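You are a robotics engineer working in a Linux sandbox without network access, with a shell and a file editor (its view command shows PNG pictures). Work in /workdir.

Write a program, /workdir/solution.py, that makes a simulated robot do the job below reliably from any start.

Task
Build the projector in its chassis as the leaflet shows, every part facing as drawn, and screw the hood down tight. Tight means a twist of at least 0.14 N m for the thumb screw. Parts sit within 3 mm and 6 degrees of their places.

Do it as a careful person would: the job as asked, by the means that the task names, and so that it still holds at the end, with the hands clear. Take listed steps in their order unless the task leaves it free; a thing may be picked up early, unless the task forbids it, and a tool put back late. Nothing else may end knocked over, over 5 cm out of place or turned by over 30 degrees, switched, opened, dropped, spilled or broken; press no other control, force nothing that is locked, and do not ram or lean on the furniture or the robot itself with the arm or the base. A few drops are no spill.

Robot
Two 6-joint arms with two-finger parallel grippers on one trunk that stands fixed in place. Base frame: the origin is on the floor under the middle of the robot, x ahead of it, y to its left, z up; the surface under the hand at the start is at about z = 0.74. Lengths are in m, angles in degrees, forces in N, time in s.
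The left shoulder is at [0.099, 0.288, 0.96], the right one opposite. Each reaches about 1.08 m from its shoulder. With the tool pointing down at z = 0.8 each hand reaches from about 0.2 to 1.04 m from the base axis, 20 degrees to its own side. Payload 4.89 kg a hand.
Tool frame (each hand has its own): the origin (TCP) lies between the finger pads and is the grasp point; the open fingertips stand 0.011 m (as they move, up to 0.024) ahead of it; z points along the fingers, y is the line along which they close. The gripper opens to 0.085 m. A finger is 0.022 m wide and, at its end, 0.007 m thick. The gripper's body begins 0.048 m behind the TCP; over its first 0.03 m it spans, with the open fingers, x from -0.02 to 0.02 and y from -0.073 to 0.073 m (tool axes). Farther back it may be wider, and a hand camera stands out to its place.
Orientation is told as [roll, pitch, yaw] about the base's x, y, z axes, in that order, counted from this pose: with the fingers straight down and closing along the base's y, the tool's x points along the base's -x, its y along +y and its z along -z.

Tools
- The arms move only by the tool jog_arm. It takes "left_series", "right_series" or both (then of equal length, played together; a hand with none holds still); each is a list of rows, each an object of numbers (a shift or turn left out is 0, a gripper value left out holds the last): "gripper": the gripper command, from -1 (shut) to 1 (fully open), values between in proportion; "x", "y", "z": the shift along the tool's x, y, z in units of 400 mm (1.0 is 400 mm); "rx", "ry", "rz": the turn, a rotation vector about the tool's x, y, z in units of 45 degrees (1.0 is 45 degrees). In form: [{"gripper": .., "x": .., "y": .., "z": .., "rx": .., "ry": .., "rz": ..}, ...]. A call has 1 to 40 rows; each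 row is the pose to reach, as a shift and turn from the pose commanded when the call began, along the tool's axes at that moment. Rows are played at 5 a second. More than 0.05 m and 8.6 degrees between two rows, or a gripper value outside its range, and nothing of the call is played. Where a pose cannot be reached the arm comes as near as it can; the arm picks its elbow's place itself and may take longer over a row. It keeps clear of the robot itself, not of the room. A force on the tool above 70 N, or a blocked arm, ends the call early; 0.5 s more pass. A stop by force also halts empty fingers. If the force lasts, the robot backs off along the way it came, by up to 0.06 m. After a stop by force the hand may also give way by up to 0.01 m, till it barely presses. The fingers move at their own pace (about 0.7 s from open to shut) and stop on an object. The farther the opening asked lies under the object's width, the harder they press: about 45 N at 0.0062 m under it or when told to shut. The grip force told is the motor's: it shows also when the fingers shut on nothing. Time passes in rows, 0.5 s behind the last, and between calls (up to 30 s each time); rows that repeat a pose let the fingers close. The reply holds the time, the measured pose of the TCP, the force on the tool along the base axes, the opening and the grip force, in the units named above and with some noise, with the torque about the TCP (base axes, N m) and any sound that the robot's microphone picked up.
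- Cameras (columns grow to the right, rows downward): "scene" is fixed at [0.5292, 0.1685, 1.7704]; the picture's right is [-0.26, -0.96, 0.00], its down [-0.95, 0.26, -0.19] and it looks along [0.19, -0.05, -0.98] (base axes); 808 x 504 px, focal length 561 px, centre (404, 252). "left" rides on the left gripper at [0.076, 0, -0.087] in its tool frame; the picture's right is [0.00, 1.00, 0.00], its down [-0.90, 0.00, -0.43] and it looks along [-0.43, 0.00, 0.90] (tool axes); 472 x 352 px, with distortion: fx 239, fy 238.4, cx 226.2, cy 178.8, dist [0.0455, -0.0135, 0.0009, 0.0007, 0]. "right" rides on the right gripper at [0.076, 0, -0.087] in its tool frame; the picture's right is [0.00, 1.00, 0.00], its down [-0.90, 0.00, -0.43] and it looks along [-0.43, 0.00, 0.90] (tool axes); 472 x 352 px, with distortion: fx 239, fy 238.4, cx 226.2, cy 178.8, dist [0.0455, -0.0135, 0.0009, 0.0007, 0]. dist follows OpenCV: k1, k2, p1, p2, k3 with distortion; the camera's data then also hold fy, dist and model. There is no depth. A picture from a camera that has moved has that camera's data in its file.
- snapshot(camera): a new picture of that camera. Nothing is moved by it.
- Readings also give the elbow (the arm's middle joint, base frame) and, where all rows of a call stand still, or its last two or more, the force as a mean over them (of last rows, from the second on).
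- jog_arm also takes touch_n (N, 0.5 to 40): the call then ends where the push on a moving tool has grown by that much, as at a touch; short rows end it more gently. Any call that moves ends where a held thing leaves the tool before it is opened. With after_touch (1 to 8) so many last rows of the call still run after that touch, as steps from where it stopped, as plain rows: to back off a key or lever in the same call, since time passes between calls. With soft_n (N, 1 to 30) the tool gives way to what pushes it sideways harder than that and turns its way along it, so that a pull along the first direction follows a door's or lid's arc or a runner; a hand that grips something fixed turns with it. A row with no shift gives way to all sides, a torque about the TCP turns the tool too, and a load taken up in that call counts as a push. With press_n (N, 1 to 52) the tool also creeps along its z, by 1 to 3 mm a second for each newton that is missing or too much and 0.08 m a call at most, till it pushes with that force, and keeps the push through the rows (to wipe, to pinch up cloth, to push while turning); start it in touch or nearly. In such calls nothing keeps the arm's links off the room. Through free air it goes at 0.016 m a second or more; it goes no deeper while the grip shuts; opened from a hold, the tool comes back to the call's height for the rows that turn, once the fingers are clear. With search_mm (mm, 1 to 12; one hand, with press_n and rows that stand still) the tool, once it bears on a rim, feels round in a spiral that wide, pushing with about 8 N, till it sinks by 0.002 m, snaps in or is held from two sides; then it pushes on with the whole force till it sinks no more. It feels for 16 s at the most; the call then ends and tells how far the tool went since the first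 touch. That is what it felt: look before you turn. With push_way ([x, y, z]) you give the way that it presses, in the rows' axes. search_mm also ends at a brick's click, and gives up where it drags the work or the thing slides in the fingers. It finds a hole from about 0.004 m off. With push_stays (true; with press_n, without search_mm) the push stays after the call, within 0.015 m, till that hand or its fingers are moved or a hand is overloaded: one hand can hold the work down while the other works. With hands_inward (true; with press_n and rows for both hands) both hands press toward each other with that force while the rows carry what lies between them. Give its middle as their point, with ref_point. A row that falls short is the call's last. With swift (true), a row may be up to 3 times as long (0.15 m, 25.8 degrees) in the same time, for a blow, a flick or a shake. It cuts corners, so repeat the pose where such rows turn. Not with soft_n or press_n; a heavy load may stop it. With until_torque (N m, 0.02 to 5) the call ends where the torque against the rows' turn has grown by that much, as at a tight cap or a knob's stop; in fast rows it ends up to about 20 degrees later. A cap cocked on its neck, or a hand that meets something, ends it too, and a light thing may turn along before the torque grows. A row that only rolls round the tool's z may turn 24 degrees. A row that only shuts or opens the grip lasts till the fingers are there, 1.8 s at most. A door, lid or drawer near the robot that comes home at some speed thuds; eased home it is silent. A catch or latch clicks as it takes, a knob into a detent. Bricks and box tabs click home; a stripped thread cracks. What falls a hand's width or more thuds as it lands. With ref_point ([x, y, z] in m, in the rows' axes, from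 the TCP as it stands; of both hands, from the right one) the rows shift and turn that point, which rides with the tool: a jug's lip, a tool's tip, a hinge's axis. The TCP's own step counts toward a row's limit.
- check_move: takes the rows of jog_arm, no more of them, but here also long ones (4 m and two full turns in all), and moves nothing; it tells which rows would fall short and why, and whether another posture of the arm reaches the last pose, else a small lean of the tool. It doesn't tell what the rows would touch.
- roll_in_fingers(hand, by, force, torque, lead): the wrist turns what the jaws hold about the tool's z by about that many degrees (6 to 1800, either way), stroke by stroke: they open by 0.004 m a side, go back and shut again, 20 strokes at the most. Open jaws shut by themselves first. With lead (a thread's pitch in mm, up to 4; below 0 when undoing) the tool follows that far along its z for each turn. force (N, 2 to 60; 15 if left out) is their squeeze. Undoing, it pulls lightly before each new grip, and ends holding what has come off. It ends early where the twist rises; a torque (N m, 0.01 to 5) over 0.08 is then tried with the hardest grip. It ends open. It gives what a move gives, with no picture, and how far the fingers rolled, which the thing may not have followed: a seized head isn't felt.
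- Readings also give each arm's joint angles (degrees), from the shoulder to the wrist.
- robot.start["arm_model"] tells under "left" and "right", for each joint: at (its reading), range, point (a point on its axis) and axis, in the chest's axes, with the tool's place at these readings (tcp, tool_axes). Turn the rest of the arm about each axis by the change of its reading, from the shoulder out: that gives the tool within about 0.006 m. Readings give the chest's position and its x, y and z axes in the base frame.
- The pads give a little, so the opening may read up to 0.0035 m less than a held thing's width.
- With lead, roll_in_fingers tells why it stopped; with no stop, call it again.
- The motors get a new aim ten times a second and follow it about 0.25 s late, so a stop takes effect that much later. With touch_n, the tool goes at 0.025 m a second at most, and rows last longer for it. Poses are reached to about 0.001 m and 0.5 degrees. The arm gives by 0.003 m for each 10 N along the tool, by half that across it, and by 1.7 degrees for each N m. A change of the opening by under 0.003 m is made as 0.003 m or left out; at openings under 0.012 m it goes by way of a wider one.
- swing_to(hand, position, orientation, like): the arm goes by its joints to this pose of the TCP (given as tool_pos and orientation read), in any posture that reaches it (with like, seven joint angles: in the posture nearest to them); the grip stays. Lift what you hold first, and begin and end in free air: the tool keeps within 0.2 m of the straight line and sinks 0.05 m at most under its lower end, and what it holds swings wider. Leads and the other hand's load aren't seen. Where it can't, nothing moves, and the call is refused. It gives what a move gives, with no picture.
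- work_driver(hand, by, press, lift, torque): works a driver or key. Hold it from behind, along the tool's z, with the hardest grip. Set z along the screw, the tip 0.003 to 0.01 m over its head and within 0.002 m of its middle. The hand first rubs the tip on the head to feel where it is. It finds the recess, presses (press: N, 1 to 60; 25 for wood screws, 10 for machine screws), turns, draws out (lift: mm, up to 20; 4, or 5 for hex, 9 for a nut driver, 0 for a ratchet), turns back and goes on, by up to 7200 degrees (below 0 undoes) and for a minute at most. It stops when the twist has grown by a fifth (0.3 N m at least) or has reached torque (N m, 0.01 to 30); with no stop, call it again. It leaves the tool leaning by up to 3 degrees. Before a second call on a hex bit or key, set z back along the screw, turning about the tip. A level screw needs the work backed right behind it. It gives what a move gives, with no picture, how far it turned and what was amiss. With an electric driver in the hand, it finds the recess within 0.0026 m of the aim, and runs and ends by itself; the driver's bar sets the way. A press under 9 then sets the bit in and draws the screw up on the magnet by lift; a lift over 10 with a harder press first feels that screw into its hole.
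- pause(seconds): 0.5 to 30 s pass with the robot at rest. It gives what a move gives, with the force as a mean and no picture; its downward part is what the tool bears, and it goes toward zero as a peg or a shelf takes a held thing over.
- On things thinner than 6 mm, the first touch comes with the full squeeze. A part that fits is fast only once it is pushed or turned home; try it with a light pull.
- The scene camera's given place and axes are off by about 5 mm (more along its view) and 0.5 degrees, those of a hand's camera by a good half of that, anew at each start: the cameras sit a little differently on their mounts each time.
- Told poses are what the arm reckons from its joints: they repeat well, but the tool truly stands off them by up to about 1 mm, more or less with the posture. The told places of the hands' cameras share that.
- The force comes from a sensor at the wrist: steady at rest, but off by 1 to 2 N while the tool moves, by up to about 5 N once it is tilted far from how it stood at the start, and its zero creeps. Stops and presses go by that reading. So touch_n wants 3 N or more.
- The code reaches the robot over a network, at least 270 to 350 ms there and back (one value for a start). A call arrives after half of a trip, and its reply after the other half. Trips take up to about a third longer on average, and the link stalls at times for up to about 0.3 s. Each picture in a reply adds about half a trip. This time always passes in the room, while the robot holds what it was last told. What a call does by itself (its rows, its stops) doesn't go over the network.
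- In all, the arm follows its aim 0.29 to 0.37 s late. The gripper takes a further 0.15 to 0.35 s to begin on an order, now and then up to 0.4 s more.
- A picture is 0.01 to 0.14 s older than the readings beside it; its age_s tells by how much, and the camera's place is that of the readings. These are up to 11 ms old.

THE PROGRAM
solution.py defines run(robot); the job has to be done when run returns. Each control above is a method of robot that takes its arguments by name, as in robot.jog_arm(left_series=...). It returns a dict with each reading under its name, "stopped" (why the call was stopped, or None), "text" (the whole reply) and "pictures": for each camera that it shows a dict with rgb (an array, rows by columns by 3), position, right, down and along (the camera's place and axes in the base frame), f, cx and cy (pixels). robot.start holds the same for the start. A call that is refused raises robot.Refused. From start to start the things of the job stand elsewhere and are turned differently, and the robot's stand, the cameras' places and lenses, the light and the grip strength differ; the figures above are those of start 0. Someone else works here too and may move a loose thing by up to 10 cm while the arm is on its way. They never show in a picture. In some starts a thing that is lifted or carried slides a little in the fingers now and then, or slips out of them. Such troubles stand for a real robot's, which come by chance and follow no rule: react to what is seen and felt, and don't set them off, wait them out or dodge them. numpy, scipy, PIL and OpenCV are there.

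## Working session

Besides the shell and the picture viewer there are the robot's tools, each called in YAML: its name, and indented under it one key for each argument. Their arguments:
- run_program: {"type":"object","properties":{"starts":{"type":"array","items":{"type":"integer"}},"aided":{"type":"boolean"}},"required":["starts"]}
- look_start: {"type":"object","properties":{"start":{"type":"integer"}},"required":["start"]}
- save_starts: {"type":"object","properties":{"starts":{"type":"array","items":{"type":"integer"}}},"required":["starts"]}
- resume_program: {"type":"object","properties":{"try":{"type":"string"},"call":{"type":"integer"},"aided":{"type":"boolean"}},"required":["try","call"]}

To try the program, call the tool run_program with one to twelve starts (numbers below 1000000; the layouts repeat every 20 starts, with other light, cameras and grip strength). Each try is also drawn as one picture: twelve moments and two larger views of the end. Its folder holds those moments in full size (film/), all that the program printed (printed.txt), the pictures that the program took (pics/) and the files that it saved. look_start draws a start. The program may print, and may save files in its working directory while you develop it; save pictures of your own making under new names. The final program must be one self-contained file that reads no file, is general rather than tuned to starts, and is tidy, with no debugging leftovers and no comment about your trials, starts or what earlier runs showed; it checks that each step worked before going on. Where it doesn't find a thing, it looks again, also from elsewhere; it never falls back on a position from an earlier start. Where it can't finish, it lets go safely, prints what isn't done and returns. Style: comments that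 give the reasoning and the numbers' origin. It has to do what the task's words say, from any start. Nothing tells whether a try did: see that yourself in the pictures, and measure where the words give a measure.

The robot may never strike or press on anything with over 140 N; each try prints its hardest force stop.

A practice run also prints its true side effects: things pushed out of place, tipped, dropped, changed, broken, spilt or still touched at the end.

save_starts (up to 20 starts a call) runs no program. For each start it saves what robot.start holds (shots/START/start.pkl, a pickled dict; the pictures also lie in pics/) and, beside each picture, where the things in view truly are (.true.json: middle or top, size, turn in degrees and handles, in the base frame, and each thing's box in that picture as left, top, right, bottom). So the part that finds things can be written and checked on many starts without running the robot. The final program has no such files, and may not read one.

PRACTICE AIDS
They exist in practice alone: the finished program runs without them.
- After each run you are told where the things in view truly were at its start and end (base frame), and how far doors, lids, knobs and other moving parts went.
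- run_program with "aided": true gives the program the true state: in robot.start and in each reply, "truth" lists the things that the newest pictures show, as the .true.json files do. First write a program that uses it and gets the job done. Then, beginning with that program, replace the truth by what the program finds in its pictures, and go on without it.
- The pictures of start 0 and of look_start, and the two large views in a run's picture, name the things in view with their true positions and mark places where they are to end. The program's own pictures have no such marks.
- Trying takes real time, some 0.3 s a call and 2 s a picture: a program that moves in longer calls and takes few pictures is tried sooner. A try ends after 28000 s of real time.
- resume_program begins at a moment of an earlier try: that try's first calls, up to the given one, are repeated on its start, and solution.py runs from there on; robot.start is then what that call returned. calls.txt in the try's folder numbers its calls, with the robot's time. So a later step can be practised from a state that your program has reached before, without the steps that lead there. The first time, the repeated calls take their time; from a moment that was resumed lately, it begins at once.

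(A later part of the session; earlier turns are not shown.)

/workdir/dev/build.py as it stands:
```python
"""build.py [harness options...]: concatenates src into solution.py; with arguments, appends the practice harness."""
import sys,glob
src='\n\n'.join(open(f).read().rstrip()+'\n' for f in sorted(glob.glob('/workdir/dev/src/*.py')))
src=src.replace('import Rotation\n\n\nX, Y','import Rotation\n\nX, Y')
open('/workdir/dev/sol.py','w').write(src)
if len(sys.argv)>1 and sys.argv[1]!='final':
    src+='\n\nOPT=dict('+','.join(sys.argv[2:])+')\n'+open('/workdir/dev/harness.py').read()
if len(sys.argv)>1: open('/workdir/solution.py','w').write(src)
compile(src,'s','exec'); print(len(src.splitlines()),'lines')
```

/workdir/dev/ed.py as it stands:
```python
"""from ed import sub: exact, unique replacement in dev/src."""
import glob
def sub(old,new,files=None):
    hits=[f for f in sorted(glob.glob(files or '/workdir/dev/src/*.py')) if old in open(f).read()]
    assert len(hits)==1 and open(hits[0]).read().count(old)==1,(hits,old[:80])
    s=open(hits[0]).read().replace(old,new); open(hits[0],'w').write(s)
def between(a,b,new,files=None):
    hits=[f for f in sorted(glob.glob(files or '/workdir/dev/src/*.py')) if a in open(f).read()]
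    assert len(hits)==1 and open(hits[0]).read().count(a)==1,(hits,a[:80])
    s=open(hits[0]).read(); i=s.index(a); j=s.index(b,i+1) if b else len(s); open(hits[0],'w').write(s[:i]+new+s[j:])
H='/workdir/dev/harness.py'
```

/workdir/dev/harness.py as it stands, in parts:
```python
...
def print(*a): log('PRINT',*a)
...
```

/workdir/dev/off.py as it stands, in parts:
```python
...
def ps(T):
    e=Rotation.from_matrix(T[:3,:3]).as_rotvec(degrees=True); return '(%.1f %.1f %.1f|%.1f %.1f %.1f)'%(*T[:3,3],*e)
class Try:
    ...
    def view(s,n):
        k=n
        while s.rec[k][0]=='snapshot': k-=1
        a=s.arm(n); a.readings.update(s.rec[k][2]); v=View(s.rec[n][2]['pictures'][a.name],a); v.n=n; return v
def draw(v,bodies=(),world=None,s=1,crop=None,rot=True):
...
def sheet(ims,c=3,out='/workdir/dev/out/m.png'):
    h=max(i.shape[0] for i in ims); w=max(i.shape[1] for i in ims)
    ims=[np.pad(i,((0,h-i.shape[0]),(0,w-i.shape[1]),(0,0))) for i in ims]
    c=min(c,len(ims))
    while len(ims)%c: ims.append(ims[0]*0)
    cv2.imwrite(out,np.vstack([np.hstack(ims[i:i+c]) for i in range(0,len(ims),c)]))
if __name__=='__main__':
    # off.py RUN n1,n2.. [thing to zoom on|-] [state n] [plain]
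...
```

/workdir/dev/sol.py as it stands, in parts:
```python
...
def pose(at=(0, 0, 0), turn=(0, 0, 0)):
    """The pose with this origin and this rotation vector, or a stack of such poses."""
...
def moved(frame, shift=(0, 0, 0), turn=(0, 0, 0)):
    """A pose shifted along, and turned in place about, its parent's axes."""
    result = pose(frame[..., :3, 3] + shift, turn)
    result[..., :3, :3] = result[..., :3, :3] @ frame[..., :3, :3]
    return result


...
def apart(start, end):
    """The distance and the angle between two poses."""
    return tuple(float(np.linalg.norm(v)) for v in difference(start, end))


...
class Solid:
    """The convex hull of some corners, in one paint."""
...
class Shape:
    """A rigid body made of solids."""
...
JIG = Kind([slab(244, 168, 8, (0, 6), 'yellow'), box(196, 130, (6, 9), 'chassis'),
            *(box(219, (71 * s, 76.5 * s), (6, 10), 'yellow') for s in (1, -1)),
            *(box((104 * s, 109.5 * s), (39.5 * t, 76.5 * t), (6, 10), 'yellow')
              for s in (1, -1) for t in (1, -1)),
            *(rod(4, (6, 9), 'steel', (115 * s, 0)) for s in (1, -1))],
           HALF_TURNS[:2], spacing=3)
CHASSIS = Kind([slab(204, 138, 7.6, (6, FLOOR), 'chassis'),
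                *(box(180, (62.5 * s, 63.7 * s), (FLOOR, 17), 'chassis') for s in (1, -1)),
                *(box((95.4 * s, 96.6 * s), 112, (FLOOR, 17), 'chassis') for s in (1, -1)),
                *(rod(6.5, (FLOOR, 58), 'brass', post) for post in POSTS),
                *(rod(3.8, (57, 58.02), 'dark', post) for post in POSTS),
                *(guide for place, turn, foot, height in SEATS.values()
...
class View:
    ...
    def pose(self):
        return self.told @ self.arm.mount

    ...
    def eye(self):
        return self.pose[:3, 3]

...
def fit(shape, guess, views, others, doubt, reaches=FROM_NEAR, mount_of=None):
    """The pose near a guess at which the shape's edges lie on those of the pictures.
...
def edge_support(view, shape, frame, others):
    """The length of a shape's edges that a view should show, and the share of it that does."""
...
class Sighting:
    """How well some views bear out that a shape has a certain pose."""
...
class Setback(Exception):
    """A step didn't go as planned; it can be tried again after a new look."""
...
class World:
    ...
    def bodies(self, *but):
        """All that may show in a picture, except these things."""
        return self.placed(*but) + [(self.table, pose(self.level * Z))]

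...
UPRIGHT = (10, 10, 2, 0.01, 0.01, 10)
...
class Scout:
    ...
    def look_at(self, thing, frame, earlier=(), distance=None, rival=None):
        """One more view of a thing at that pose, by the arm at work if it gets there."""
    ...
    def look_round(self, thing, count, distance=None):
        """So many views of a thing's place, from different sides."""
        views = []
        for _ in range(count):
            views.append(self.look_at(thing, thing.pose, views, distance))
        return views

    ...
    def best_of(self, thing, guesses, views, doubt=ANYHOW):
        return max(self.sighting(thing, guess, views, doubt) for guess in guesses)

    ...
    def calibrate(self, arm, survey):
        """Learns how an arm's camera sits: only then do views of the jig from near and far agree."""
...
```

```bash
cd /workdir/dev; sed -n 100,215p src/50_arm.py
```

```text
    def view(self):
        return View(self.robot.snapshot(camera=self.name)['pictures'][self.name], self)


class World:
    """The things of the job, as far as they have been found."""

    def __init__(self, robot):
        readings = dict(robot.start)
        self.arms = [Arm(robot, readings, 'left', 1), Arm(robot, readings, 'right', -1)]
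        self.level = 740    # the table's height as the task gives it, till it has been measured
        self.table = None   # the outline of the table top
        self.jig, self.chassis, self.rack = Thing('jig', JIG), Thing('chassis', CHASSIS), Thing('rack', RACK)
        self.leaflet, self.stand, self.bin = Thing('leaflet', LEAFLET), Thing('stand', STAND), Thing('bin', BIN)
        # The parts stand in the order of the leaflet's steps.
        self.parts = [Thing(name, kind, self.chassis, pose((*place, FLOOR + kind.clamps[0].size[2] / 2), turn * Z))
                      for (name, (place, turn, _, _)), kind
                      in zip(SEATS.items(), (LAMP, FUNNEL, FRESNEL, FRESNEL, PANEL, MIRROR, LENS, BOARD, FAN))]
        self.hood = Thing('hood', HOOD, self.chassis, pose((0, 0, FLOOR + HOOD_HEIGHT / 2)))
        self.screws = [Thing(f'{rank} thumb screw', SCREW, self.hood, pose((*post, SCREW_HOME + THREAD_LENGTH)))
                       for rank, post in zip(('first', 'second'), POSTS)]
        self.loose = [*self.parts, self.hood, *self.screws]
        self.things = [self.jig, self.chassis, self.rack, self.leaflet, self.stand, self.bin, *self.loose]
        self.last_relief = None, None

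    def placed(self, *but):
        return [(thing.shape, thing.pose) for thing in self.things if thing.pose is not None and thing not in but]

    def bodies(self, *but):
        """All that may show in a picture, except these things."""
        return self.placed(*but) + [(self.table, pose(self.level * Z))]

    def relief(self, *but, also=()):
        """The heights of all that stands on the table, except these things."""
        bodies = [*self.placed(*but, *(arm.load for arm in self.arms)), *also]
        state = b''.join(frame.tobytes() for _, frame in bodies)
        if state != self.last_relief[0]:
            # The leaflet stands at the back of the table; behind it comes the wall.
            back = 1350 if self.leaflet.pose is None else carry(self.leaflet.pose, LEAFLET.shape.corners)[:, 0].max()
            self.last_relief = state, Relief(bodies, self.level, back)
        return self.last_relief[1]

    def covered(self):
        """Whether the hood lies over the chassis: side by side on the table they are over 150 apart."""
        return apart(self.hood.pose, self.chassis.pose)[0] < 150

    def shut_in(self, thing):
        """Whether a part is under the hood, the hood under a screw, or a screw tight."""
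        if thing in self.parts:
            return thing.seated and self.covered()
        return any(screw.seated for screw in self.screws) if thing is self.hood else thing.tight

    def cramped(self, screw):
        """Whether the hood, once it is on, would keep the hands from a screw that lay 5 mm nearer to it."""
        toward = difference(screw.pose, self.chassis.pose)[0] * (1, 1, 0)
        if self.hood.seated or np.linalg.norm(toward) > 250:
            return False
        relief = self.relief(*self.loose, also=[(HOOD.shape, self.chassis.pose @ self.hood.seat)])
        return not in_reach(relief, SCREW, moved(screw.pose, 5 * unit(toward)))

    def in_the_way(self, thing):
        """The fewest loose things that have to go for the fingers to get at this one, the highest first."""
        near = sorted((other for other in self.loose if other is not thing),
                      key=lambda other: apart(other.pose, thing.pose)[0] - other.shape.radius)
        for count in (1, 2, 3):
            for some in itertools.combinations(near[:4], count):
                if in_reach(self.relief(thing, *some), thing.kind, thing.pose):
                    some = {*some, *(screw for screw in self.screws if screw.seated and self.hood in some)}
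                    if not any(other.tight for other in some):
                        return sorted(some, key=lambda other: -other.pose[2, 3])
        return []

    def unclear(self):
        """The things that have to be looked for before the work goes on, those that have fallen first."""
        return sorted((thing for thing in self.loose if thing.state and not self.shut_in(thing)),
                      key=lambda thing: -thing.state)

    def nearer_arm(self, thing):
        """The arm that is better placed for both a thing and the chassis."""
        return self.arms[0 if thing.pose[1, 3] + self.chassis.pose[1, 3] > 0 else 1]

    def disturb(self, thing):
        """Notes that whatever is next to a thing may have been touched by it."""
        for other in self.loose:
            reach = other.shape.radius + thing.shape.radius + 40
            if np.linalg.norm((other.pose - thing.pose)[:2, 3]) < reach:
                other.state = max(other.state, MAYBE_MOVED)

    def inland(self, points):
        """How far points lie inside the table's edge."""
        planes = self.table.solids[0].faces_and_edges[0]
        planes = planes[np.abs(planes[:, 2]) < 0.5]
        return -(points @ planes[:, :3].T + planes[:, 3]).max(axis=-1)

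    def free_spots(self, thing):
        """Bare places with room for a thing and a hand, those best in reach of both arms first."""
        spots = np.stack(np.meshgrid(range(440, 900, 15), range(-600, 600, 15), [self.level]), axis=-1).reshape(-1, 3)
        relief, radius = self.relief(thing), int(thing.shape.radius)
        room = sum((relief.around(spots, radius + spare) < self.level + 1) * (self.inland(spots) > radius + 15)
                   for spare in (4, 15, 30, 50)).astype(float)
        cost = np.linalg.norm((spots - (560, 0, self.level)) / (150, 100, 1), axis=1) - 1.2 * room
        return [frame[:3, 3] for frame in unlike(thing.kind, pose(spots[room > 0][np.argsort(cost[room > 0])][:400]),
                                                 2, 120, 180)]

    def resting_places(self, thing, as_it_is=False):
        """Poses in which to put a thing down on the table: steady ones, or with the side up that is up now."""
        kind = thing.kind
        sides = [thing.pose[2, :3]] if as_it_is else kind.sides[:kind.steady]
        turned = [spin @ kind.resting(side) for side in sides for spin in turns_about(Z, 8)]
        return [pose(spot) @ frame for spot in self.free_spots(thing) for frame in unlike(kind, turned, 48, 99, 20)]
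```

```bash
cd /workdir/dev; W=190 ./lg 025:100 0 56 'reply' | cut -c1-195 | head -30; echo; grep -h "calibrated" /workdir/runs/02[145]_*/log.txt | sed -e 's/.*calibrated //; s/ jig.*ERR/ ERR/; s/ tilt.*//' | paste - - | cut -c1-190
```

```text
24 seen leaflet 10 r (1111 71.5 739.6|0 0 -105.2) s362012 v0.94 e0.61 w0.78 UNSURE ERR(11 -3.5 -1.4 yaw -0)
24 seen jig 10 r (837.3 69.2 739.3|0 0 -90) s182932 v0.78 e0.54 w0.32 UNSURE 
24 seen hood 10 r (747 -228.2 768.8|0 0 -17.1) s154410 v0.94 e0.68 w0.24 UNSURE ERR(-6 -3.3 3.7 yaw -0)
24 seen bin 10 r (1172.5 -374.4 740|0 0 -1.3) s27342 v0.77 e0.36 w0.16 UNSURE 
34 calibrated right mount (-1.5 .6 -1.5|-.9 -.1 .7) jig (833.9 67 745.7|0 0 -90.3) chassis (832.8 67.1 744.8|0 0 -90.2) ERR(2.8 -2.9 4.8 yaw -0)
46 calibrated left mount (1.4 -2.1 -3|.4 -.2 0) jig (830.8 69.8 740.4|0 0 -90) chassis (830.9 69.8 740.8|0 0 -90) ERR(.9 -.2 .9 yaw 0)
46 seen rack 10 r (890.5 314.9 741.1|0 0 -90) s62925 v0.61 e0.78 w0.78 
52 seen stand 10 r (695.5 -30.4 741.5|0 0 89.7) s22819 v0.81 e0.86 w0.37 UNSURE 
52 seen lens unit 10 r (659.1 143.6 760.7|0 0 -25.4) s16645 v0.86 e0.86 w0.53 ERR(.9 -.4 .7 yaw -0)
52 seen funnel 10 r (695.6 246.6 762.3|0 0 -15.5) s18916 v0.83 e0.93 w0.81 ERR(.6 -.4 1.4 yaw -1)
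52 seen lamp 10 r (960.4 376.3 762.1|0 0 -175.7) s17757 v0.80 e0.83 w0.64 ERR(-.7 .3 1.1 yaw 0)
52 seen fan 10 r (742.1 -78.9 761.5|0 0 174.6) s7945 v0.69 e0.82 w0.37 UNSURE ERR(.1 -.9 1.5 yaw -0)
52 seen first thumb screw 10 r (615 30.2 751.4|-11.2 -89.5 -11.2) s2478 v0.32 e0.92 w0.85 ERR(.9 -.8 .4 yaw 180 tilt 90/90)
52 seen second thumb screw 10 r (820.2 -92.5 750.4|60.9 -74.2 60.9) s2209 v0.27 e0.77 w0.67 ERR(.8 -.5 -.6 yaw 110 tilt 90/90)
52 stock level 740.4 table [[581, -540], [1269, -541], [1270, 671], [582, 671]]
56 seen lamp 2 l (960.9 376.1 761.8|0 0 -175.8) s6530 v0.75 e0.86 w0.85 ERR(-.2 .1 .8 yaw 0)
56 plan lamp left width 44 final lean 0->0 tip [ . . -4.]

right mount (0.2 -3.2 1.3|0.3 0.0 -0.4) ERR(0.4 -1.1 0.9 yaw -0	left mount (-1.4 -1.3 -1.8|0.3 0.2 -0.2) ERR(0.9 -0.6 1.1 yaw 0
right mount (1.7 0.5 -1.7|-0.1 -0.1 0.2) ERR(0.3 -1.0 -0.1 yaw -0	left mount (-0.7 0.4 -2.4|0.0 0.1 0.1) ERR(-0.5 0.5 1.6 yaw 0
right mount (2.6 0.3 -2.9|-0.2 -0.1 0.0) ERR(-0.3 0.9 -0.3 yaw -0	left mount (0.4 2.0 5.8|0.5 0.1 0.1) ERR(-0.3 -0.4 1.5 yaw -0
right mount (-2.6 -2.5 -4.7|-0.1 -0.1 -0.2) ERR(0.0 -0.3 0.1 yaw -0	left mount (2.1 0.3 1.4|0.2 -0.3 -0.0) ERR(-0.5 1.0 1.5 yaw -0
right mount (2.9 0.3 0.3|-0.2 -0.2 -0.5) ERR(-0.6 0.1 -0.0 yaw -0	left mount (-1.8 0.1 -0.4|0.3 -0.0 0.1) ERR(0.5 -0.2 0.3 yaw -0
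right mount (1.9 1.1 -1.5|0.1 0.1 -0.4) ERR(0.2 -0.5 -0.5 yaw -0	left mount (1.1 0.8 -4.9|0.4 0.3 -0.2) ERR(-0.0 0.3 1.0 yaw 0
right mount (-0.8 1.5 -2.2|0.3 -0.3 0.0) ERR(-0.3 0.0 2.1 yaw 0	left mount (-1.7 -1.6 0.4|-0.2 0.1 -0.4) ERR(0.7 -0.6 0.9 yaw 0
right mount (-3.0 1.0 4.4|0.3 -0.0 0.1) ERR(0.4 -0.3 0.3 yaw -0	left mount (-1.8 0.7 -3.1|0.2 -0.0 0.1) ERR(-0.3 0.5 0.9 yaw 0
right mount (-2.5 -0.5 2.9|0.1 -0.1 0.1) ERR(0.2 -0.4 -1.0 yaw -0	left mount (-1.2 -0.4 1.4|-0.2 -0.1 0.1) ERR(-0.8 -0.4 1.0 yaw -0
right mount (1.1 1.9 1.8|-0.1 -0.1 0.2) ERR(-0.3 0.2 1.6 yaw 0	left mount (-0.4 0.2 6.0|-0.1 -0.3 -0.2) ERR(-0.1 -0.9 0.8 yaw -0
right mount (0.8 -0.6 8.8|-0.1 -0.0 -0.1) ERR(0.4 0.7 0.3 yaw -0	left mount (0.0 2.0 -4.7|0.2 0.1 0.1) ERR(-0.1 -0.5 1.0 yaw -0
right mount (-1.9 -0.7 3.9|0.1 -0.1 0.1) ERR(-0.3 0.6 0.8 yaw -0	left mount (-0.2 -0.3 -4.9|0.2 -0.0 -0.3) ERR(0.7 -0.2 0.1 yaw 0
right mount (1.8 0.2 -4.4|0.1 -0.2 0.0) ERR(0.1 -1.0 -0.4 yaw -0	left mount (-0.5 2.3 -1.1|-0.3 0.1 -0.2) ERR(-0.3 0.4 1.0 yaw 0
right mount (2.6 1.2 2.1|-0.0 0.1 -0.5) ERR(-1.0 -0.5 1.2 yaw -0	left mount (0.8 0.6 1.7|-0.1 0.2 -0.0) ERR(0.8 0.6 0.2 yaw 0
right mount (-0.3 0.7 -4.7|-0.0 -0.2 -0.0) ERR(-0.4 0.2 0.7 yaw 0	left mount (-4.5 1.9 -5.5|0.0 -0.2 0.2) ERR(0.3 -0.2 0.9 yaw 0
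right mount (0.6 1.4 -4.1|0.4 -0.2 -0.1) ERR(0.2 -0.7 0.7 yaw -0	left mount (-2.9 1.3 -1.5|0.0 0.3 -0.0) ERR(-0.8 -0.5 0.9 yaw 0
right mount (1.0 1.9 -7.3|-0.2 0.1 0.1) ERR(0.4 0.2 0.2 yaw -0	left mount (-0.4 1.5 1.2|0.1 -0.1 -0.2) ERR(0.1 0.1 0.4 yaw 0
right mount (-3.1 -0.0 -0.8|0.3 0.0 0.3) ERR(1.0 0.0 -0.4 yaw -0	left mount (1.2 0.7 -3.6|0.3 -0.2 -0.1) ERR(-0.1 -0.6 1.2 yaw -0
right mount (-2.1 0.4 -1.2|0.2 0.0 -0.1) ERR(0.3 -0.4 1.1 yaw -0	left mount (0.2 2.5 -0.1|-0.1 0.1 0.7) ERR(-0.9 0.8 2.8 yaw 0
right mount (-0.8 2.0 -3.2|0.5 -0.0 -0.1) ERR(-0.3 0.0 2.8 yaw 0	left mount (-0.7 1.3 -1.5|0.1 0.3 0.2) ERR(-0.7 -0.1 1.6 yaw 0
right mount (-0.9 -0.3 2.3|0.2 0.1 0.3) ERR(-0.0 0.1 1.3 yaw -0	left mount (0.6 -3.6 -6.7|-0.1 -0.1 0.3) ERR(0.3 -0.6 0.0 yaw 0
right mount (3.2 -1.0 -4.5|0.1 -0.2 -0.0) ERR(-0.0 0.2 0.3 yaw -0	left mount (1.1 -1.4 0.3|-0.4 -0.2 0.0) ERR(-0.0 -0.6 0.8 yaw 0
right mount (-1.5 0.6 -1.5|-0.9 -0.1 0.7) ERR(2.8 -2.9 4.8 yaw -0	left mount (1.4 -2.1 -3.0|0.4 -0.2 -0.0) ERR(0.9 -0.2 0.9 yaw 0
right mount (-1.5 -0.9 2.2|0.0 -0.0 0.1) ERR(-0.8 0.2 0.2 yaw -0	left mount (0.7 -1.7 4.2|-0.2 0.0 -0.5) ERR(0.0 0.0 0.7 yaw 0
right mount (0.1 -1.4 0.1|0.2 -0.1 -0.5) ERR(-0.6 -1.1 0.1 yaw -0	left mount (0.0 -0.2 -2.1|0.1 0.1 0.1) ERR(-0.0 0.3 1.2 yaw -0
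right mount (0.4 1.0 -0.1|0.0 0.1 0.1) ERR(-0.0 -0.4 0.8 yaw 0	left mount (-0.9 0.1 1.7|0.1 -0.3 0.1) ERR(0.6 0.0 0.7 yaw -0
right mount (0.5 0.1 -4.0|-0.1 -0.0 -0.2) ERR(-0.6 0.3 0.1 yaw 0	left mount (-2.4 0.8 4.0|0.5 0.5 -0.2) ERR(0.4 -0.3 0.7 yaw 0
right mount (1.0 -6.2 5.3|-0.5 0.1 0.5) ERR(-0.5 -0.6 -7.5 yaw -0	left mount (2.1 -1.2 -1.6|-0.1 0.3 0.0) ERR(1.2 -0.3 1.9 yaw 0
right mount (0.5 0.9 1.5|-0.1 -0.1 -0.1) ERR(0.0 -0.2 -0.4 yaw -0	left mount (-1.1 -0.4 -8.8|0.1 -0.1 -0.0) ERR(0.8 0.2 0.7 yaw 0
right mount (3.8 -2.3 1.1|-0.1 -0.0 -0.2) ERR(0.9 0.4 -0.4 yaw -0	left mount (-0.3 -3.9 1.9|-0.1 -0.2 -0.3) ERR(-0.2 0.3 0.0 yaw 0
right mount (-0.7 -0.9 3.1|-0.3 -0.1 0.3) ERR(-0.2 0.5 -0.3 yaw -0	left mount (0.1 -2.0 2.6|-0.2 0.1 0.2) ERR(-0.8 -0.3 0.6 yaw 0
right mount (-3.2 1.6 -0.2|0.3 -0.0 -0.3) ERR(-0.0 0.3 0.8 yaw -0	left mount (1.0 -0.6 0.4|0.0 0.1 0.1) ERR(0.4 -0.4 0.8 yaw 0
right mount (-1.4 -1.8 -4.2|-0.1 -0.3 -0.3) ERR(0.1 0.7 0.2 yaw 0	left mount (0.3 -3.5 4.5|-0.1 0.2 -0.2) ERR(-0.6 -0.7 -1.4 yaw -0
right mount (-0.6 -1.1 2.9|0.2 0.0 0.3) ERR(-0.2 0.1 0.1 yaw -0	left mount (0.6 -3.3 -6.9|-0.1 -0.1 0.3) ERR(0.2 -0.6 0.3 yaw 0
```

```bash
cd /workdir/dev; export OMP_NUM_THREADS=1; cat > cal.py <<'E'
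"""Calibration views of recorded tries."""
from off import *
import time
def setup(run,side):
    t=Try(run); ks=sorted(t.states); w=t.world; arm=w.arms[side=='right']
    near=ks[10:15] if side=='right' else ks[15:20]
    _,m,level,table,poses,ld=t.states[near[-1]][:6]; w.level=level; w.table=Shape([Solid(table,'table')])
    for th in w.things: th.pose=poses.get(th.name)
    for a in w.arms: a.mount=pose(); a.zero=np.zeros(3)
    survey=[t.view(n) for n in ks[:10]]; nearv=[t.view(n) for n in near]
    true=[x for r in t.rec[:60] for x in r[2].get('truth') or [] if 'chassis' in x['name']]
    t.true=np.r_[np.array(true[0]['centre'][:2])*1000,740] if true else None
    return t,arm,survey,nearv
if __name__=='__main__':
    t,arm,survey,near=setup(sys.argv[1],sys.argv[2]); w=t.world; print([v.arm.name for v in near],ps(w.jig.pose))
    t.scout.look_round=lambda *a:near
    t.scout.calibrate(arm,survey); print(ps(arm.mount),ps(w.jig.pose),ps(w.chassis.pose),t.true)
    vs=[v for v in survey+near if v.arm is arm]
    for v in vs: print(v.n,np.round(edge_support(v,JIG.shape,w.jig.pose,w.bodies(w.jig)),2),np.round(edge_support(v,CHASSIS.shape,w.chassis.pose,w.bodies(w.chassis)),2),v.eye.round())
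    sheet([draw(v,[(JIG.shape,w.jig.pose),(CHASSIS.shape,w.chassis.pose)],w) for v in vs[-6:]],3)
E
python cal.py 025:105 right; python cal.py 025:100 right
```

```text
['right', 'right', 'right', 'right', 'right'] (724.8 15.5 741.4|0.0 -0.0 90.0)
(1.0 -6.2 5.3|-0.5 0.1 0.5) (727.7 19.5 734.1|-0.0 -0.0 89.8) (729.5 19.4 732.5|0.0 -0.0 -90.2) [730.  20. 740.]
16 [2643.79    0.86] [2714.96    0.78] [ 460. -399. 1160.]
18 [1892.11    0.95] [1726.59    0.59] [ 690. -399. 1159.]
20 [0 0] [0 0] [ 758. -329. 1128.]
22 [3171.57    0.92] [3364.23    0.62] [ 637. -100. 1145.]
24 [2578.67    0.88] [2399.01    0.72] [ 460. -118. 1158.]
26 [2199.41    0.39] [2974.32    0.74] [ 645. -121.  929.]
28 [2005.57    0.73] [3118.38    0.58] [646. 153. 928.]
30 [2693.36    0.88] [3157.62    0.7 ] [566.  16. 929.]
32 [2620.43    0.42] [3183.06    0.64] [861. -65. 927.]
34 [2351.52    0.43] [2913.45    0.39] [738.  11. 987.]
['right', 'right', 'right', 'right', 'right'] (837.3 69.2 739.3|0.0 -0.0 -90.0)
(-1.5 0.6 -1.5|-0.9 -0.1 0.7) (833.9 67.0 745.7|-0.0 0.0 -90.3) (832.8 67.1 744.8|0.0 0.0 -90.2) [830.  70. 740.]
16 [1694.96    0.74] [1919.83    0.44] [ 463. -401. 1169.]
18 [1760.78    0.8 ] [1744.34    0.54] [ 693. -402. 1168.]
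20 [1043.14    0.64] [820.22   0.65] [ 757. -331. 1137.]
22 [3426.93    0.63] [4481.44    0.7 ] [ 639. -102. 1155.]
24 [2212.15    0.68] [2154.51    0.51] [ 463. -122. 1168.]
26 [3139.47    0.45] [4135.28    0.4 ] [679.  67. 935.]
28 [2147.29    0.81] [3949.16    0.58] [880. -84. 936.]
30 [1764.46    0.27] [3668.94    0.45] [758. -69. 936.]
32 [2540.18    0.32] [4102.14    0.35] [723. 180. 936.]
34 [2441.53    0.46] [4025.65    0.4 ] [834.  78. 993.]
```

View /workdir/dev/out/m.png

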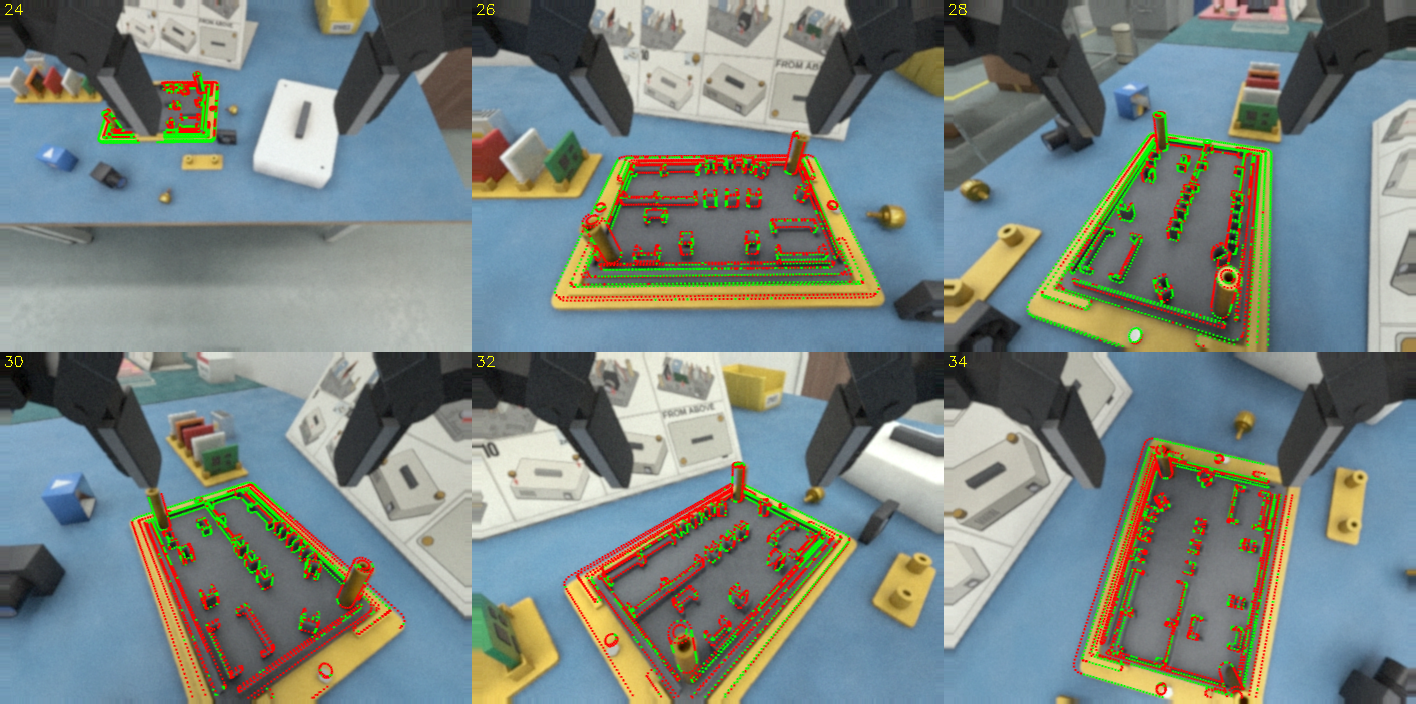

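```bash
cd /workdir/dev; export OMP_NUM_THREADS=1; cat > cal2.py <<'E'
from cal import *
from multiprocessing import Pool
def rounds(t,arm,views,near,guess,n):
    w=t.world; jig=w.jig; jig.pose=guess; w.level=guess[2,3]; w.chassis.pose=guess; arm.mount=pose(); out=[]
    for i in range(n):
        jig.pose=fit(JIG.shape,jig.pose,views,w.bodies(jig),UPRIGHT,(12,8,5,3,2),arm); w.level=jig.pose[2,3]
        w.chassis.pose=jig.pose
        s=Sighting(JIG.shape,jig.pose,views,w.bodies(jig)); out.append('%.2f/%.2f'%(s.share,s.worst)+(' e%.1f'%np.linalg.norm(jig.pose[:3,3]-t.true) if t.true is not None else ''))
    return out
def one(a):
    t,arm,survey,near=setup(*a); views=[v for v in survey+near if v.arm is arm]; g=t.world.jig.pose; t0=time.process_time()
    print(a[0][-8:],a[1][0],' | '.join(rounds(t,arm,views,near,g,3)),'%.0fs'%(time.process_time()-t0),flush=True)
if __name__=='__main__':
    Pool(2).map(one,[(d,s) for a in sys.argv[1:] for d in sorted(glob.glob('/workdir/runs/'+a+'*')) for s in ('right','left')],1)
E
timeout 560 python cal2.py 025 024
```

```text
start100 r 0.57/0.24 e6.9 | 0.64/0.36 e4.8 | 0.83/0.77 e0.7 3s
start100 l 0.88/0.84 e1.1 | 0.88/0.84 e0.9 | 0.88/0.84 e1.0 3s
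start101 r 0.87/0.81 e0.9 | 0.87/0.82 e0.9 | 0.87/0.82 e0.9 3s
start101 l 0.84/0.75 e0.6 | 0.84/0.75 e0.5 | 0.84/0.75 e0.5 3s
start102 r 0.91/0.88 e1.3 | 0.91/0.88 e1.3 | 0.91/0.88 e1.3 3s
start102 l 0.90/0.86 e1.0 | 0.90/0.86 e0.9 | 0.90/0.86 e0.9 3s
start103 r 0.90/0.86 e0.4 | 0.90/0.86 e0.5 | 0.90/0.86 e0.5 3s
start103 l 0.83/0.76 e0.5 | 0.83/0.76 e0.5 | 0.83/0.76 e0.5 2s
start104 r 0.88/0.81 e0.7 | 0.88/0.81 e0.7 | 0.88/0.81 e0.7 2s
start104 l 0.88/0.85 e0.6 | 0.89/0.85 e0.6 | 0.89/0.85 e0.6 2s
start105 r 0.72/0.25 e4.7 | 0.82/0.43 e10.6 | 0.90/0.86 e0.8 3s
start105 l 0.89/0.85 e2.1 | 0.89/0.85 e2.0 | 0.89/0.85 e2.0 3s
start106 l 0.91/0.88 e1.0 | 0.91/0.88 e0.9 | 0.91/0.88 e0.9 2s
start106 r 0.90/0.86 e1.4 | 0.90/0.86 e0.2 | 0.90/0.87 e0.3 3s
start107 r 0.88/0.82 e1.1 | 0.88/0.82 e0.9 | 0.88/0.82 e0.9 3s
start107 l 0.85/0.79 e0.5 | 0.85/0.79 e0.5 | 0.85/0.79 e0.5 3s
start108 l 0.88/0.86 e0.9 | 0.88/0.86 e0.9 | 0.88/0.86 e0.9 2s
start108 r 0.86/0.75 e0.7 | 0.86/0.75 e0.7 | 0.86/0.75 e0.8 3s
start109 r 0.89/0.82 e1.9 | 0.89/0.82 e0.8 | 0.89/0.82 e0.4 2s
start109 l 0.90/0.88 e0.8 | 0.90/0.87 e0.8 | 0.90/0.87 e0.8 2s
start110 l 0.84/0.77 e1.8 | 0.84/0.77 e1.8 | 0.84/0.77 e1.8 2s
start110 r 0.69/0.46 e1.4 | 0.87/0.81 e0.8 | 0.87/0.81 e0.8 3s
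_start98 r 0.81/0.70 e0.3 | 0.81/0.70 e0.3 | 0.81/0.70 e0.3 2s
_start98 l 0.85/0.80 e0.6 | 0.85/0.80 e0.6 | 0.85/0.80 e0.6 3s
_start48 l 0.89/0.86 e0.9 | 0.89/0.86 e0.8 | 0.89/0.86 e0.8 3s
_start48 r 0.87/0.76 e1.3 | 0.87/0.76 e1.1 | 0.87/0.76 e1.1 3s
_start63 r 0.88/0.86 e1.3 | 0.88/0.85 e1.2 | 0.88/0.86 e1.2 2s
_start63 l 0.86/0.82 e1.0 | 0.86/0.82 e1.0 | 0.86/0.82 e1.0 2s
_start90 r 0.89/0.84 e0.7 | 0.89/0.84 e0.7 | 0.89/0.84 e0.7 3s
_start90 l 0.86/0.79 e0.6 | 0.86/0.79 e0.6 | 0.86/0.79 e0.5 2s
_start92 l 0.88/0.85 e1.1 | 0.88/0.86 e1.1 | 0.88/0.86 e1.1 3s
_start92 r 0.89/0.79 e0.8 | 0.89/0.79 e0.9 | 0.89/0.78 e0.9 3s
_start93 l 0.89/0.86 e0.3 | 0.89/0.86 e0.3 | 0.89/0.86 e0.3 2s
_start93 r 0.85/0.81 e1.2 | 0.85/0.81 e0.4 | 0.85/0.82 e0.3 3s
_start94 r 0.89/0.87 e1.2 | 0.89/0.87 e1.2 | 0.89/0.87 e1.2 3s
_start94 l 0.85/0.81 e1.2 | 0.85/0.80 e0.9 | 0.85/0.80 e0.9 3s
_start95 r 0.89/0.85 e1.6 | 0.90/0.85 e0.8 | 0.90/0.85 e1.0 3s
_start95 l 0.91/0.85 e2.4 | 0.91/0.85 e2.7 | 0.91/0.85 e2.6 3s
_start96 r 0.90/0.84 e2.6 | 0.91/0.85 e2.2 | 0.91/0.85 e2.1 3s
_start96 l 0.87/0.82 e1.5 | 0.87/0.82 e1.5 | 0.87/0.82 e1.5 2s
_start98 l 0.85/0.79 e0.6 | 0.85/0.79 e0.6 | 0.85/0.79 e0.6 2s
_start98 r 0.84/0.79 e0.6 | 0.84/0.79 e0.6 | 0.84/0.79 e0.7 3s
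_start99 r 0.86/0.78 e0.2 | 0.86/0.78 e0.3 | 0.86/0.78 e0.3 3s
_start99 l 0.89/0.82 e0.7 | 0.89/0.82 e0.7 | 0.89/0.82 e0.7 3s
```

```bash
cd /workdir/dev; export OMP_NUM_THREADS=1; cat > cal3.py <<'E'
"""Convergence of the calibration from synthetic mount errors."""
from cal import *
from multiprocessing import Pool
SCHED=dict(a=(12,8,5,3,2),b=(24,16,10,6,3,2),c=(32,24,16,10,6,3,2))
def one(a):
    t,arm,survey,near=setup(*a); w=t.world; jig=w.jig; views=[v for v in survey+near if v.arm is arm]; R=np.random.default_rng(int(a[0][-2:])+len(a[1]))
    def go(sch):
        jig.pose=fit(JIG.shape,jig.pose,views,w.bodies(jig),UPRIGHT,sch,arm); w.level=jig.pose[2,3]; w.chassis.pose=jig.pose
    for i in range(4): go(SCHED['a'])
    M,J=arm.mount,jig.pose; out={k:[] for k in SCHED}
    for i in range(4):
        m=M@pose(R.normal(0,(3,3,6)),R.normal(0,.4,3)); j=moved(J,R.normal(0,4,3),R.normal(0,.4)*Z)
        for k,sch in SCHED.items():
            arm.mount,jig.pose,w.chassis.pose,w.level=m,j,j,j[2,3]
            for n in range(1,6):
                go(sch)
                if apart(jig.pose,J)[0]<1.5 and apart(arm.mount,M)[0]<1.5: break
            else: n=9
            out[k].append(n)
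    return out
if __name__=='__main__':
    R=Pool(2).map(one,[(d,s) for a in sys.argv[1:] for d in sorted(glob.glob('/workdir/runs/'+a+'*')) for s in ('right','left')],1)
    for k in SCHED: print(k,np.bincount(sum((r[k] for r in R),[]),minlength=10))
E
time timeout 560 python cal3.py 025
```

```text
a [ 0 81 10  0  2  0  0  0  0  3]
b [ 0 94  2  0  0  0  0  0  0  0]
c [ 0 94  2  0  0  0  0  0  0  0]
real	3m20.249s
user	6m25.232s
sys	0m7.747s
```

```bash
cd /workdir/dev; export OMP_NUM_THREADS=1; python - <<'E'
from ed import *
between("""        near = self.look_round(jig, 5)
""","""    def sort_plates""","""        near = self.look_round(jig, 5)
        for _ in range(6):
            views = [view for view in survey + near if view.arm is arm]
            # The mount's error can shift a near view by some 20 pixels.
            for reaches in ((24, 16, 10, 6, 3), (16, 10, 6, 3), (2, 1.5)):
                jig.pose = fit(JIG.shape, jig.pose, views, world.bodies(jig), UPRIGHT, reaches, arm)
                world.level = jig.pose[2, 3]
                world.chassis.pose = self.best_of(world.chassis, jig.pose @ JIG.alike, near, UPRIGHT).pose
            # A right fit matches 0.7 of the edges in every view; one caught on parallel edges, under half in some.
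            if Sighting(JIG.shape, jig.pose, views, world.bodies(jig)).worst > 0.56:
                return
            near = near[1:] + [self.look_at(jig, jig.pose, near)]
        raise Setback(f'the views of the {arm.name} camera do not agree')

""")
E
cat > cal4.py <<'E'
from cal import *
from multiprocessing import Pool
def one(a):
    try:
        t,arm,survey,near=setup(*a); w=t.world; t.scout.look_round=lambda *a:near; n=[]
        t.scout.look_at=lambda th,p,e:(n.append(1),e[0])[1]; t0=time.process_time()
        t.scout.calibrate(arm,survey); views=[v for v in survey+near if v.arm is arm]; s=Sighting(JIG.shape,w.jig.pose,views,w.bodies(w.jig))
        print(a[0][-12:],a[1][0],'%.2f %.2f e%.1f again %d %.0fs'%(s.share,s.worst,np.linalg.norm(w.chassis.pose[:3,3]-t.true),len(n),time.process_time()-t0),flush=True)
    except Exception as e: print(a,repr(e))
if __name__=='__main__':
    Pool(2).map(one,[(d,s) for a in sys.argv[1:] for d in sorted(glob.glob('/workdir/runs/'+a+'*')) for s in ('right','left')],1)
E
timeout 570 python cal4.py 025 024 021 020 019 > out/cal4.txt; wc -l out/cal4.txt; sort -k4 -n out/cal4.txt | head -6; sort -t e -k2 -n out/cal4.txt | tail -6; grep -v "again 0" out/cal4.txt; grep "10[05] r" out/cal4.txt
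```

```text
100 out/cal4.txt
('/workdir/runs/021_start80', 'left') Setback('the views of the left camera do not agree')
/025_start98 r 0.81 0.70 e0.2 again 0 7s
/024_start48 r 0.87 0.75 e1.0 again 0 7s
025_start101 l 0.84 0.75 e0.7 again 0 7s
025_start108 r 0.86 0.76 e0.6 again 0 8s
/020_start28 l 0.84 0.77 e0.9 again 0 8s
/021_start86 r 0.89 0.85 e2.1 again 0 7s
025_start105 l 0.89 0.85 e2.3 again 0 8s
/020_start45 r 0.90 0.87 e2.6 again 0 8s
/020_start45 l 0.86 0.77 e3.0 again 0 8s
/024_start95 l 0.91 0.85 e3.0 again 0 7s
/024_start96 r 0.90 0.83 e3.0 again 0 7s
('/workdir/runs/021_start80', 'left') Setback('the views of the left camera do not agree')
025_start100 r 0.83 0.77 e0.7 again 0 7s
025_start105 r 0.90 0.87 e0.8 again 0 8s
```

```bash
cd /workdir/dev; W=170 ./lg 025:105 340 642 'reply|refit|ALARM' | cut -c1-170 | grep -v "UNSURE" | head -120
```

```text
340 seen fan 2 l (697.2 74.2 771.3|-1.1 -1.9 -89.7) s1439 v0.43 e0.90 w0.82 ERR(1.2 -.8 1.3 yaw -180 tilt 2/0)
340 seated True fan (1 .1 -.5|.5 -1.9 .2)
349 seen hood 2 r (692.9 -329.7 766.3|-.3 -.9 -174.4) s51910 v0.98 e0.85 w0.81 ERR(2.9 1.4 1.2 yaw -0 tilt 1/0)
349 plan hood right width 16 final lean 1->0 tip [ . . 30.5]
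358 Setback fit hood: hood has slipped out of fingers.
370 seen hood 2 r (689.4 -322.4 766.4|.7 -.2 -166.7) s51069 v0.99 e0.82 w0.70 ERR(1.3 -.4 1.3 yaw -1)
378 seen hood 2 r (689.8 -320.4 766|1.2 -.8 -166) s48739 v0.98 e0.67 w0.46 RIVAL ERR(1.7 1.7 .9 yaw -0 tilt 1/0)
384 study FAILED hood is not there (689.4 -322.4 766.4|.7 -.2 -166.7) ERR(1.3 -.4 1.3 yaw -1)
394 seen hood 2 r (689.1 -321.8 765.3|0 -2 -166.2) s47425 v0.99 e0.67 w0.63 RIVAL ERR(1.1 .4 .2 yaw -0 tilt 1/0)
396 seen hood 3 r (689.1 -322.2 765.8|0 0 -166.3) s72029 v0.99 e0.66 w0.49 RIVAL ERR(1.1 -.2 .7 yaw -0)
401 study FAILED hood is not there (690.8 -321.7 766.1|0 0 -166.4) ERR(2.8 .3 1 yaw -0)
427 seen hood 2 r (690.7 -320.6 766.2|-.5 -.6 -166.6) s50708 v0.98 e0.83 w0.82 ERR(2.8 1.5 1.1 yaw -1 tilt 1/0)
437 study FAILED funnel is not there (759.1 58.1 773.7|0 0 -89.8) ERR(1.1 .1 2.9 yaw 0)
447 seen funnel 2 r (761.3 58.2 772|0 0 -89.7) s4026 v0.77 e0.71 w0.56 ERR(3.3 .2 1.1 yaw 0)
447 seated True funnel (-.3 1.9 -.5|0 0 .4)
451 seen first thumb screw 2 r (654.4 268.6 750.1|14.6 -92.5 12.5) s1171 v0.65 e0.85 w0.80 ERR(3.1 0 -.4 yaw -163 tilt 93/90)
459 seen hood 2 r (689.6 -321.8 765.8|0 0 -166.2) s47918 v0.99 e0.85 w0.84 RIVAL ERR(1.6 .2 .7 yaw -0)
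462 seen hood 3 r (689.7 -321.7 765.9|-.4 -.4 13.4) s71706 v0.98 e0.71 w0.67 RIVAL FLIP ERR(1.7 .4 .8 yaw 179 tilt 1/0)
465 seen hood 4 r (689.7 -321.7 765.8|0 0 -166.4) s96779 v0.99 e0.69 w0.47 RIVAL FLIP ERR(1.7 .3 .7 yaw -0)
467 seen hood 5 r (691 -321.4 765.8|0 0 -166.4) s124200 v0.99 e0.73 w0.54 ERR(3 .6 .7 yaw -0)
467 plan hood right width 16 final lean 0->0 tip [ . . 30.5]
477 hold (-4.6 -1.5 -.9|.7 -.4 .2) ERR(2.4 4.9 2.5 yaw -0 tilt 1/0)
484 hold (.9 -.5 -.4|.3 1 0) ERR(1.9 4.5 3 yaw 0 tilt 1/2)
486 Setback fit hood: hood does not go down.
488 hold (-.3 .8 -.3|-.4 .7 0) ERR(6.9 2 1.7 yaw -1 tilt 1/2)
492 let go hood in seat (338.4 -39.5 -7.2|-.3 .1 -76.8) F [ .6 .6 -1.5] gape 8 ERR(7.1 1.8 2.3 yaw -1)
499 seen lamp 2 r (757.7 95.4 774.1|0 0 -90.1) s3597 v0.33 e0.75 w0.58 ERR(-1.3 -.7 3.1 yaw -0)
499 seated False lamp (.5 -2 2.7|0 0 0)
503 seen funnel 2 r (762.2 59.4 772.1|0 0 -90.2) s3946 v0.76 e0.73 w0.56 ERR(3.2 .4 1.2 yaw -0)
503 seated False funnel (-.4 2.8 -.8|0 0 0)
509 seen first fresnel lens 3 r (760.7 -15.5 771.2|123.3 -126.4 1.3) s1368 v0.24 e0.78 w0.73 ERR(1.7 .5 -.8 yaw 179 tilt 176/0)
511 seen first fresnel lens 4 r (761 -15.8 770.6|125.3 -125.9 2.4) s1313 v0.29 e0.67 w0.46 ERR(2 .2 -1.4 yaw 180 tilt 177/0)
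515 seen second fresnel lens 2 r (764.2 -16.2 770.3|0 0 -90.2) s818 v0.06 e0.84 w0.80 ERR(5.2 -.2 -1.7 yaw 180)
515 seated False second fresnel lens (.3 4.8 -3.4|0 0 .1)
519 seen picture panel 2 r (762.2 5.4 772.1|0 0 -89.7) s2076 v0.53 e0.76 w0.64 ERR(3.2 .4 .1 yaw -180)
519 seated False picture panel (-1.2 2.1 -1.3|0 0 .6)
523 seen mirror 2 r (762.8 -46.9 773.2|0 0 -45.5) s2548 v0.66 e0.81 w0.79 ERR(3.8 1.1 1.2 yaw -0 tilt 0/180)
523 seated False mirror (.4 3.1 -.2|0 0 -.2)
527 seen lens unit 2 r (693.3 -46.9 770|0 0 -88.6) s2661 v0.54 e0.79 w0.64 ERR(3.2 .8 0 yaw 0)
527 seated True lens unit (-1.2 -.4 -1|0 0 1.3)
531 seen board 2 r (688 18.8 769.8|0 0 -.4) s2620 v0.57 e0.86 w0.85 ERR(3.1 -.2 -.2 yaw -0)
531 seated True board (.8 .9 -.6|0 0 .1)
535 seen fan 2 r (701.6 76.5 771.6|.3 -1.6 -90.2) s1367 v0.54 e0.72 w0.48 ERR(4.6 .5 1.6 yaw 180 tilt 1/0)
535 seated False fan (-.7 3.4 1|1.2 -.8 .2)
539 seen hood 2 r (690.2 -322.5 766|0 0 -166.5) s50629 v1.00 e0.81 w0.71 ERR(3.2 -.5 .9 yaw -0)
543 seen funnel 2 r (762.1 58.7 772.1|0 0 -90.2) s3830 v0.72 e0.66 w0.53 ERR(3.1 -.3 1.2 yaw -0)
543 seated True funnel (-.2 2.3 -.9|0 0 0)
547 seen picture panel 2 r (761.6 5.2 771.1|0 0 -90.1) s1867 v0.26 e0.78 w0.77 ERR(2.6 .2 -.9 yaw 180)
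547 seated False picture panel (-.4 2.2 -2.5|0 0 .1)
551 seen second thumb screw 2 r (620 69.9 750.2|-67.8 -70.2 -67.8) s1243 v0.70 e0.86 w0.82 ERR(2.3 -.2 -.8 yaw -171 tilt 90/90)
555 seen picture panel 2 r (761.5 3.9 770.8|-1.9 -1.5 -90.5) s1969 v0.30 e0.79 w0.70 ERR(2.5 -1.1 -1.2 yaw 179 tilt 2/0)
555 seated False picture panel (1.2 2 -2.6|-.3 -2.2 -.3)
560 seen lamp 2 r (758.7 93.7 773.8|0 0 -90.2) s3769 v0.41 e0.72 w0.68 ERR(-.3 -2.4 2.8 yaw -0)
560 seated False lamp (3.4 -.8 1.6|0 0 .1)
560 plan lamp right width 44 final lean 0->0 tip [ . . -4.]
570 hold (.7 -1.1 .3|0 -.1 -.2) ERR(2.3 3.2 3.6 yaw 0)
574 let go lamp in seat (.2 -.2 .2|-.2 0 .1) F [1.4 .3 .1] gape 8 ERR(2.3 2.7 2.9 yaw 0)
581 seen picture panel 2 r (760.5 4 771.4|-2 -1.8 -89.8) s2515 v0.39 e0.87 w0.84 ERR(2.5 -1 -.6 yaw -180 tilt 2/0)
581 seated False picture panel (3.9 1.2 -2.7|-.1 -2.5 .2)
586 seen lamp 2 l (758.3 96.7 772.7|0 0 -89.8) s6510 v0.49 e0.93 w0.93 ERR(1.3 .6 1.7 yaw 0)
586 seated True lamp (-.4 -.4 -.2|0 0 -.1)
590 seen first fresnel lens 2 l (759.1 -15.9 773.9|0 0 -89.9) s1502 v0.13 e0.84 w0.83 ERR(1.1 .1 1.9 yaw -180)
590 plan first fresnel lens left width 5 final lean 9->9 tip [ . 2.9 20.7]
598 Setback fit first fresnel lens: fingers have not closed on first fresnel lens as they should.
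603 seen funnel 2 l (758.9 59.1 773.3|0 0 -90) s4926 v0.87 e0.92 w0.88 ERR(.9 .1 2.4 yaw 0)
603 seated True funnel (0 -.3 .1|0 0 -.1)
607 seen first fresnel lens 2 l (759.4 -15.7 773.9|0 0 -89.7) s1653 v0.11 e0.85 w0.83 ERR(.4 .3 1.9 yaw -180)
612 seen second fresnel lens 2 l (754.6 24.6 769.8|66.6 -71.1 -66.4) s1879 v0.31 e0.87 w0.87 ERR(-3.4 -1.4 -2.2 yaw -180 tilt 90/0)
614 seen second fresnel lens 3 l (754.7 24.7 769.9|67 -70.9 -66.6) s2735 v0.34 e0.85 w0.81 ERR(-3.3 -1.3 -2.1 yaw -180 tilt 90/0)
618 seen picture panel 2 l (759.2 5.2 773.9|0 0 -89.8) s2927 v0.60 e0.89 w0.87 ERR(1.2 .2 1.9 yaw -180)
618 seated True picture panel (-.1 -.3 .1|0 0 .1)
622 seen mirror 2 l (759.5 -48.3 773.5|0 0 -45) s2938 v0.50 e0.93 w0.89 ERR(1.5 -.3 1.5 yaw 0 tilt 0/180)
622 seated True mirror (.2 -.3 -.2|0 0 -.2)
626 seen lens unit 2 l (691.4 -48.2 772.2|-.1 -1.6 -89.4) s2422 v0.45 e0.84 w0.74 ERR(1.3 -.3 2 yaw -0 tilt 1/0)
626 seated True lens unit (.1 -.1 -.1|.9 -1.1 .3)
630 seen board 2 l (685.5 18 771.9|0 0 .3) s2900 v0.60 e0.91 w0.88 ERR(1.6 0 1.9 yaw 0)
630 seated True board (.2 .3 -.1|0 0 .1)
634 seen first thumb screw 2 l (652 268.8 752.4|11.7 -89.4 11.7) s1500 v0.61 e0.95 w0.94 ERR(.8 -.1 1.4 yaw -165 tilt 90/90)
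638 seen first fresnel lens 2 l (759.8 -15.8 773.6|0 0 -89.8) s2606 v0.38 e0.91 w0.90 ERR(.8 .2 1.6 yaw -180)
638 Setback fit first fresnel lens: no grip leads first fresnel lens to its seat.
642 seen first fresnel lens 2 l (759.5 -15.7 773.7|0 0 -89.9) s2134 v0.32 e0.84 w0.80 ERR(.5 .3 1.7 yaw -180)
642 Setback fit first fresnel lens: no grip leads first fresnel lens to its seat.
```

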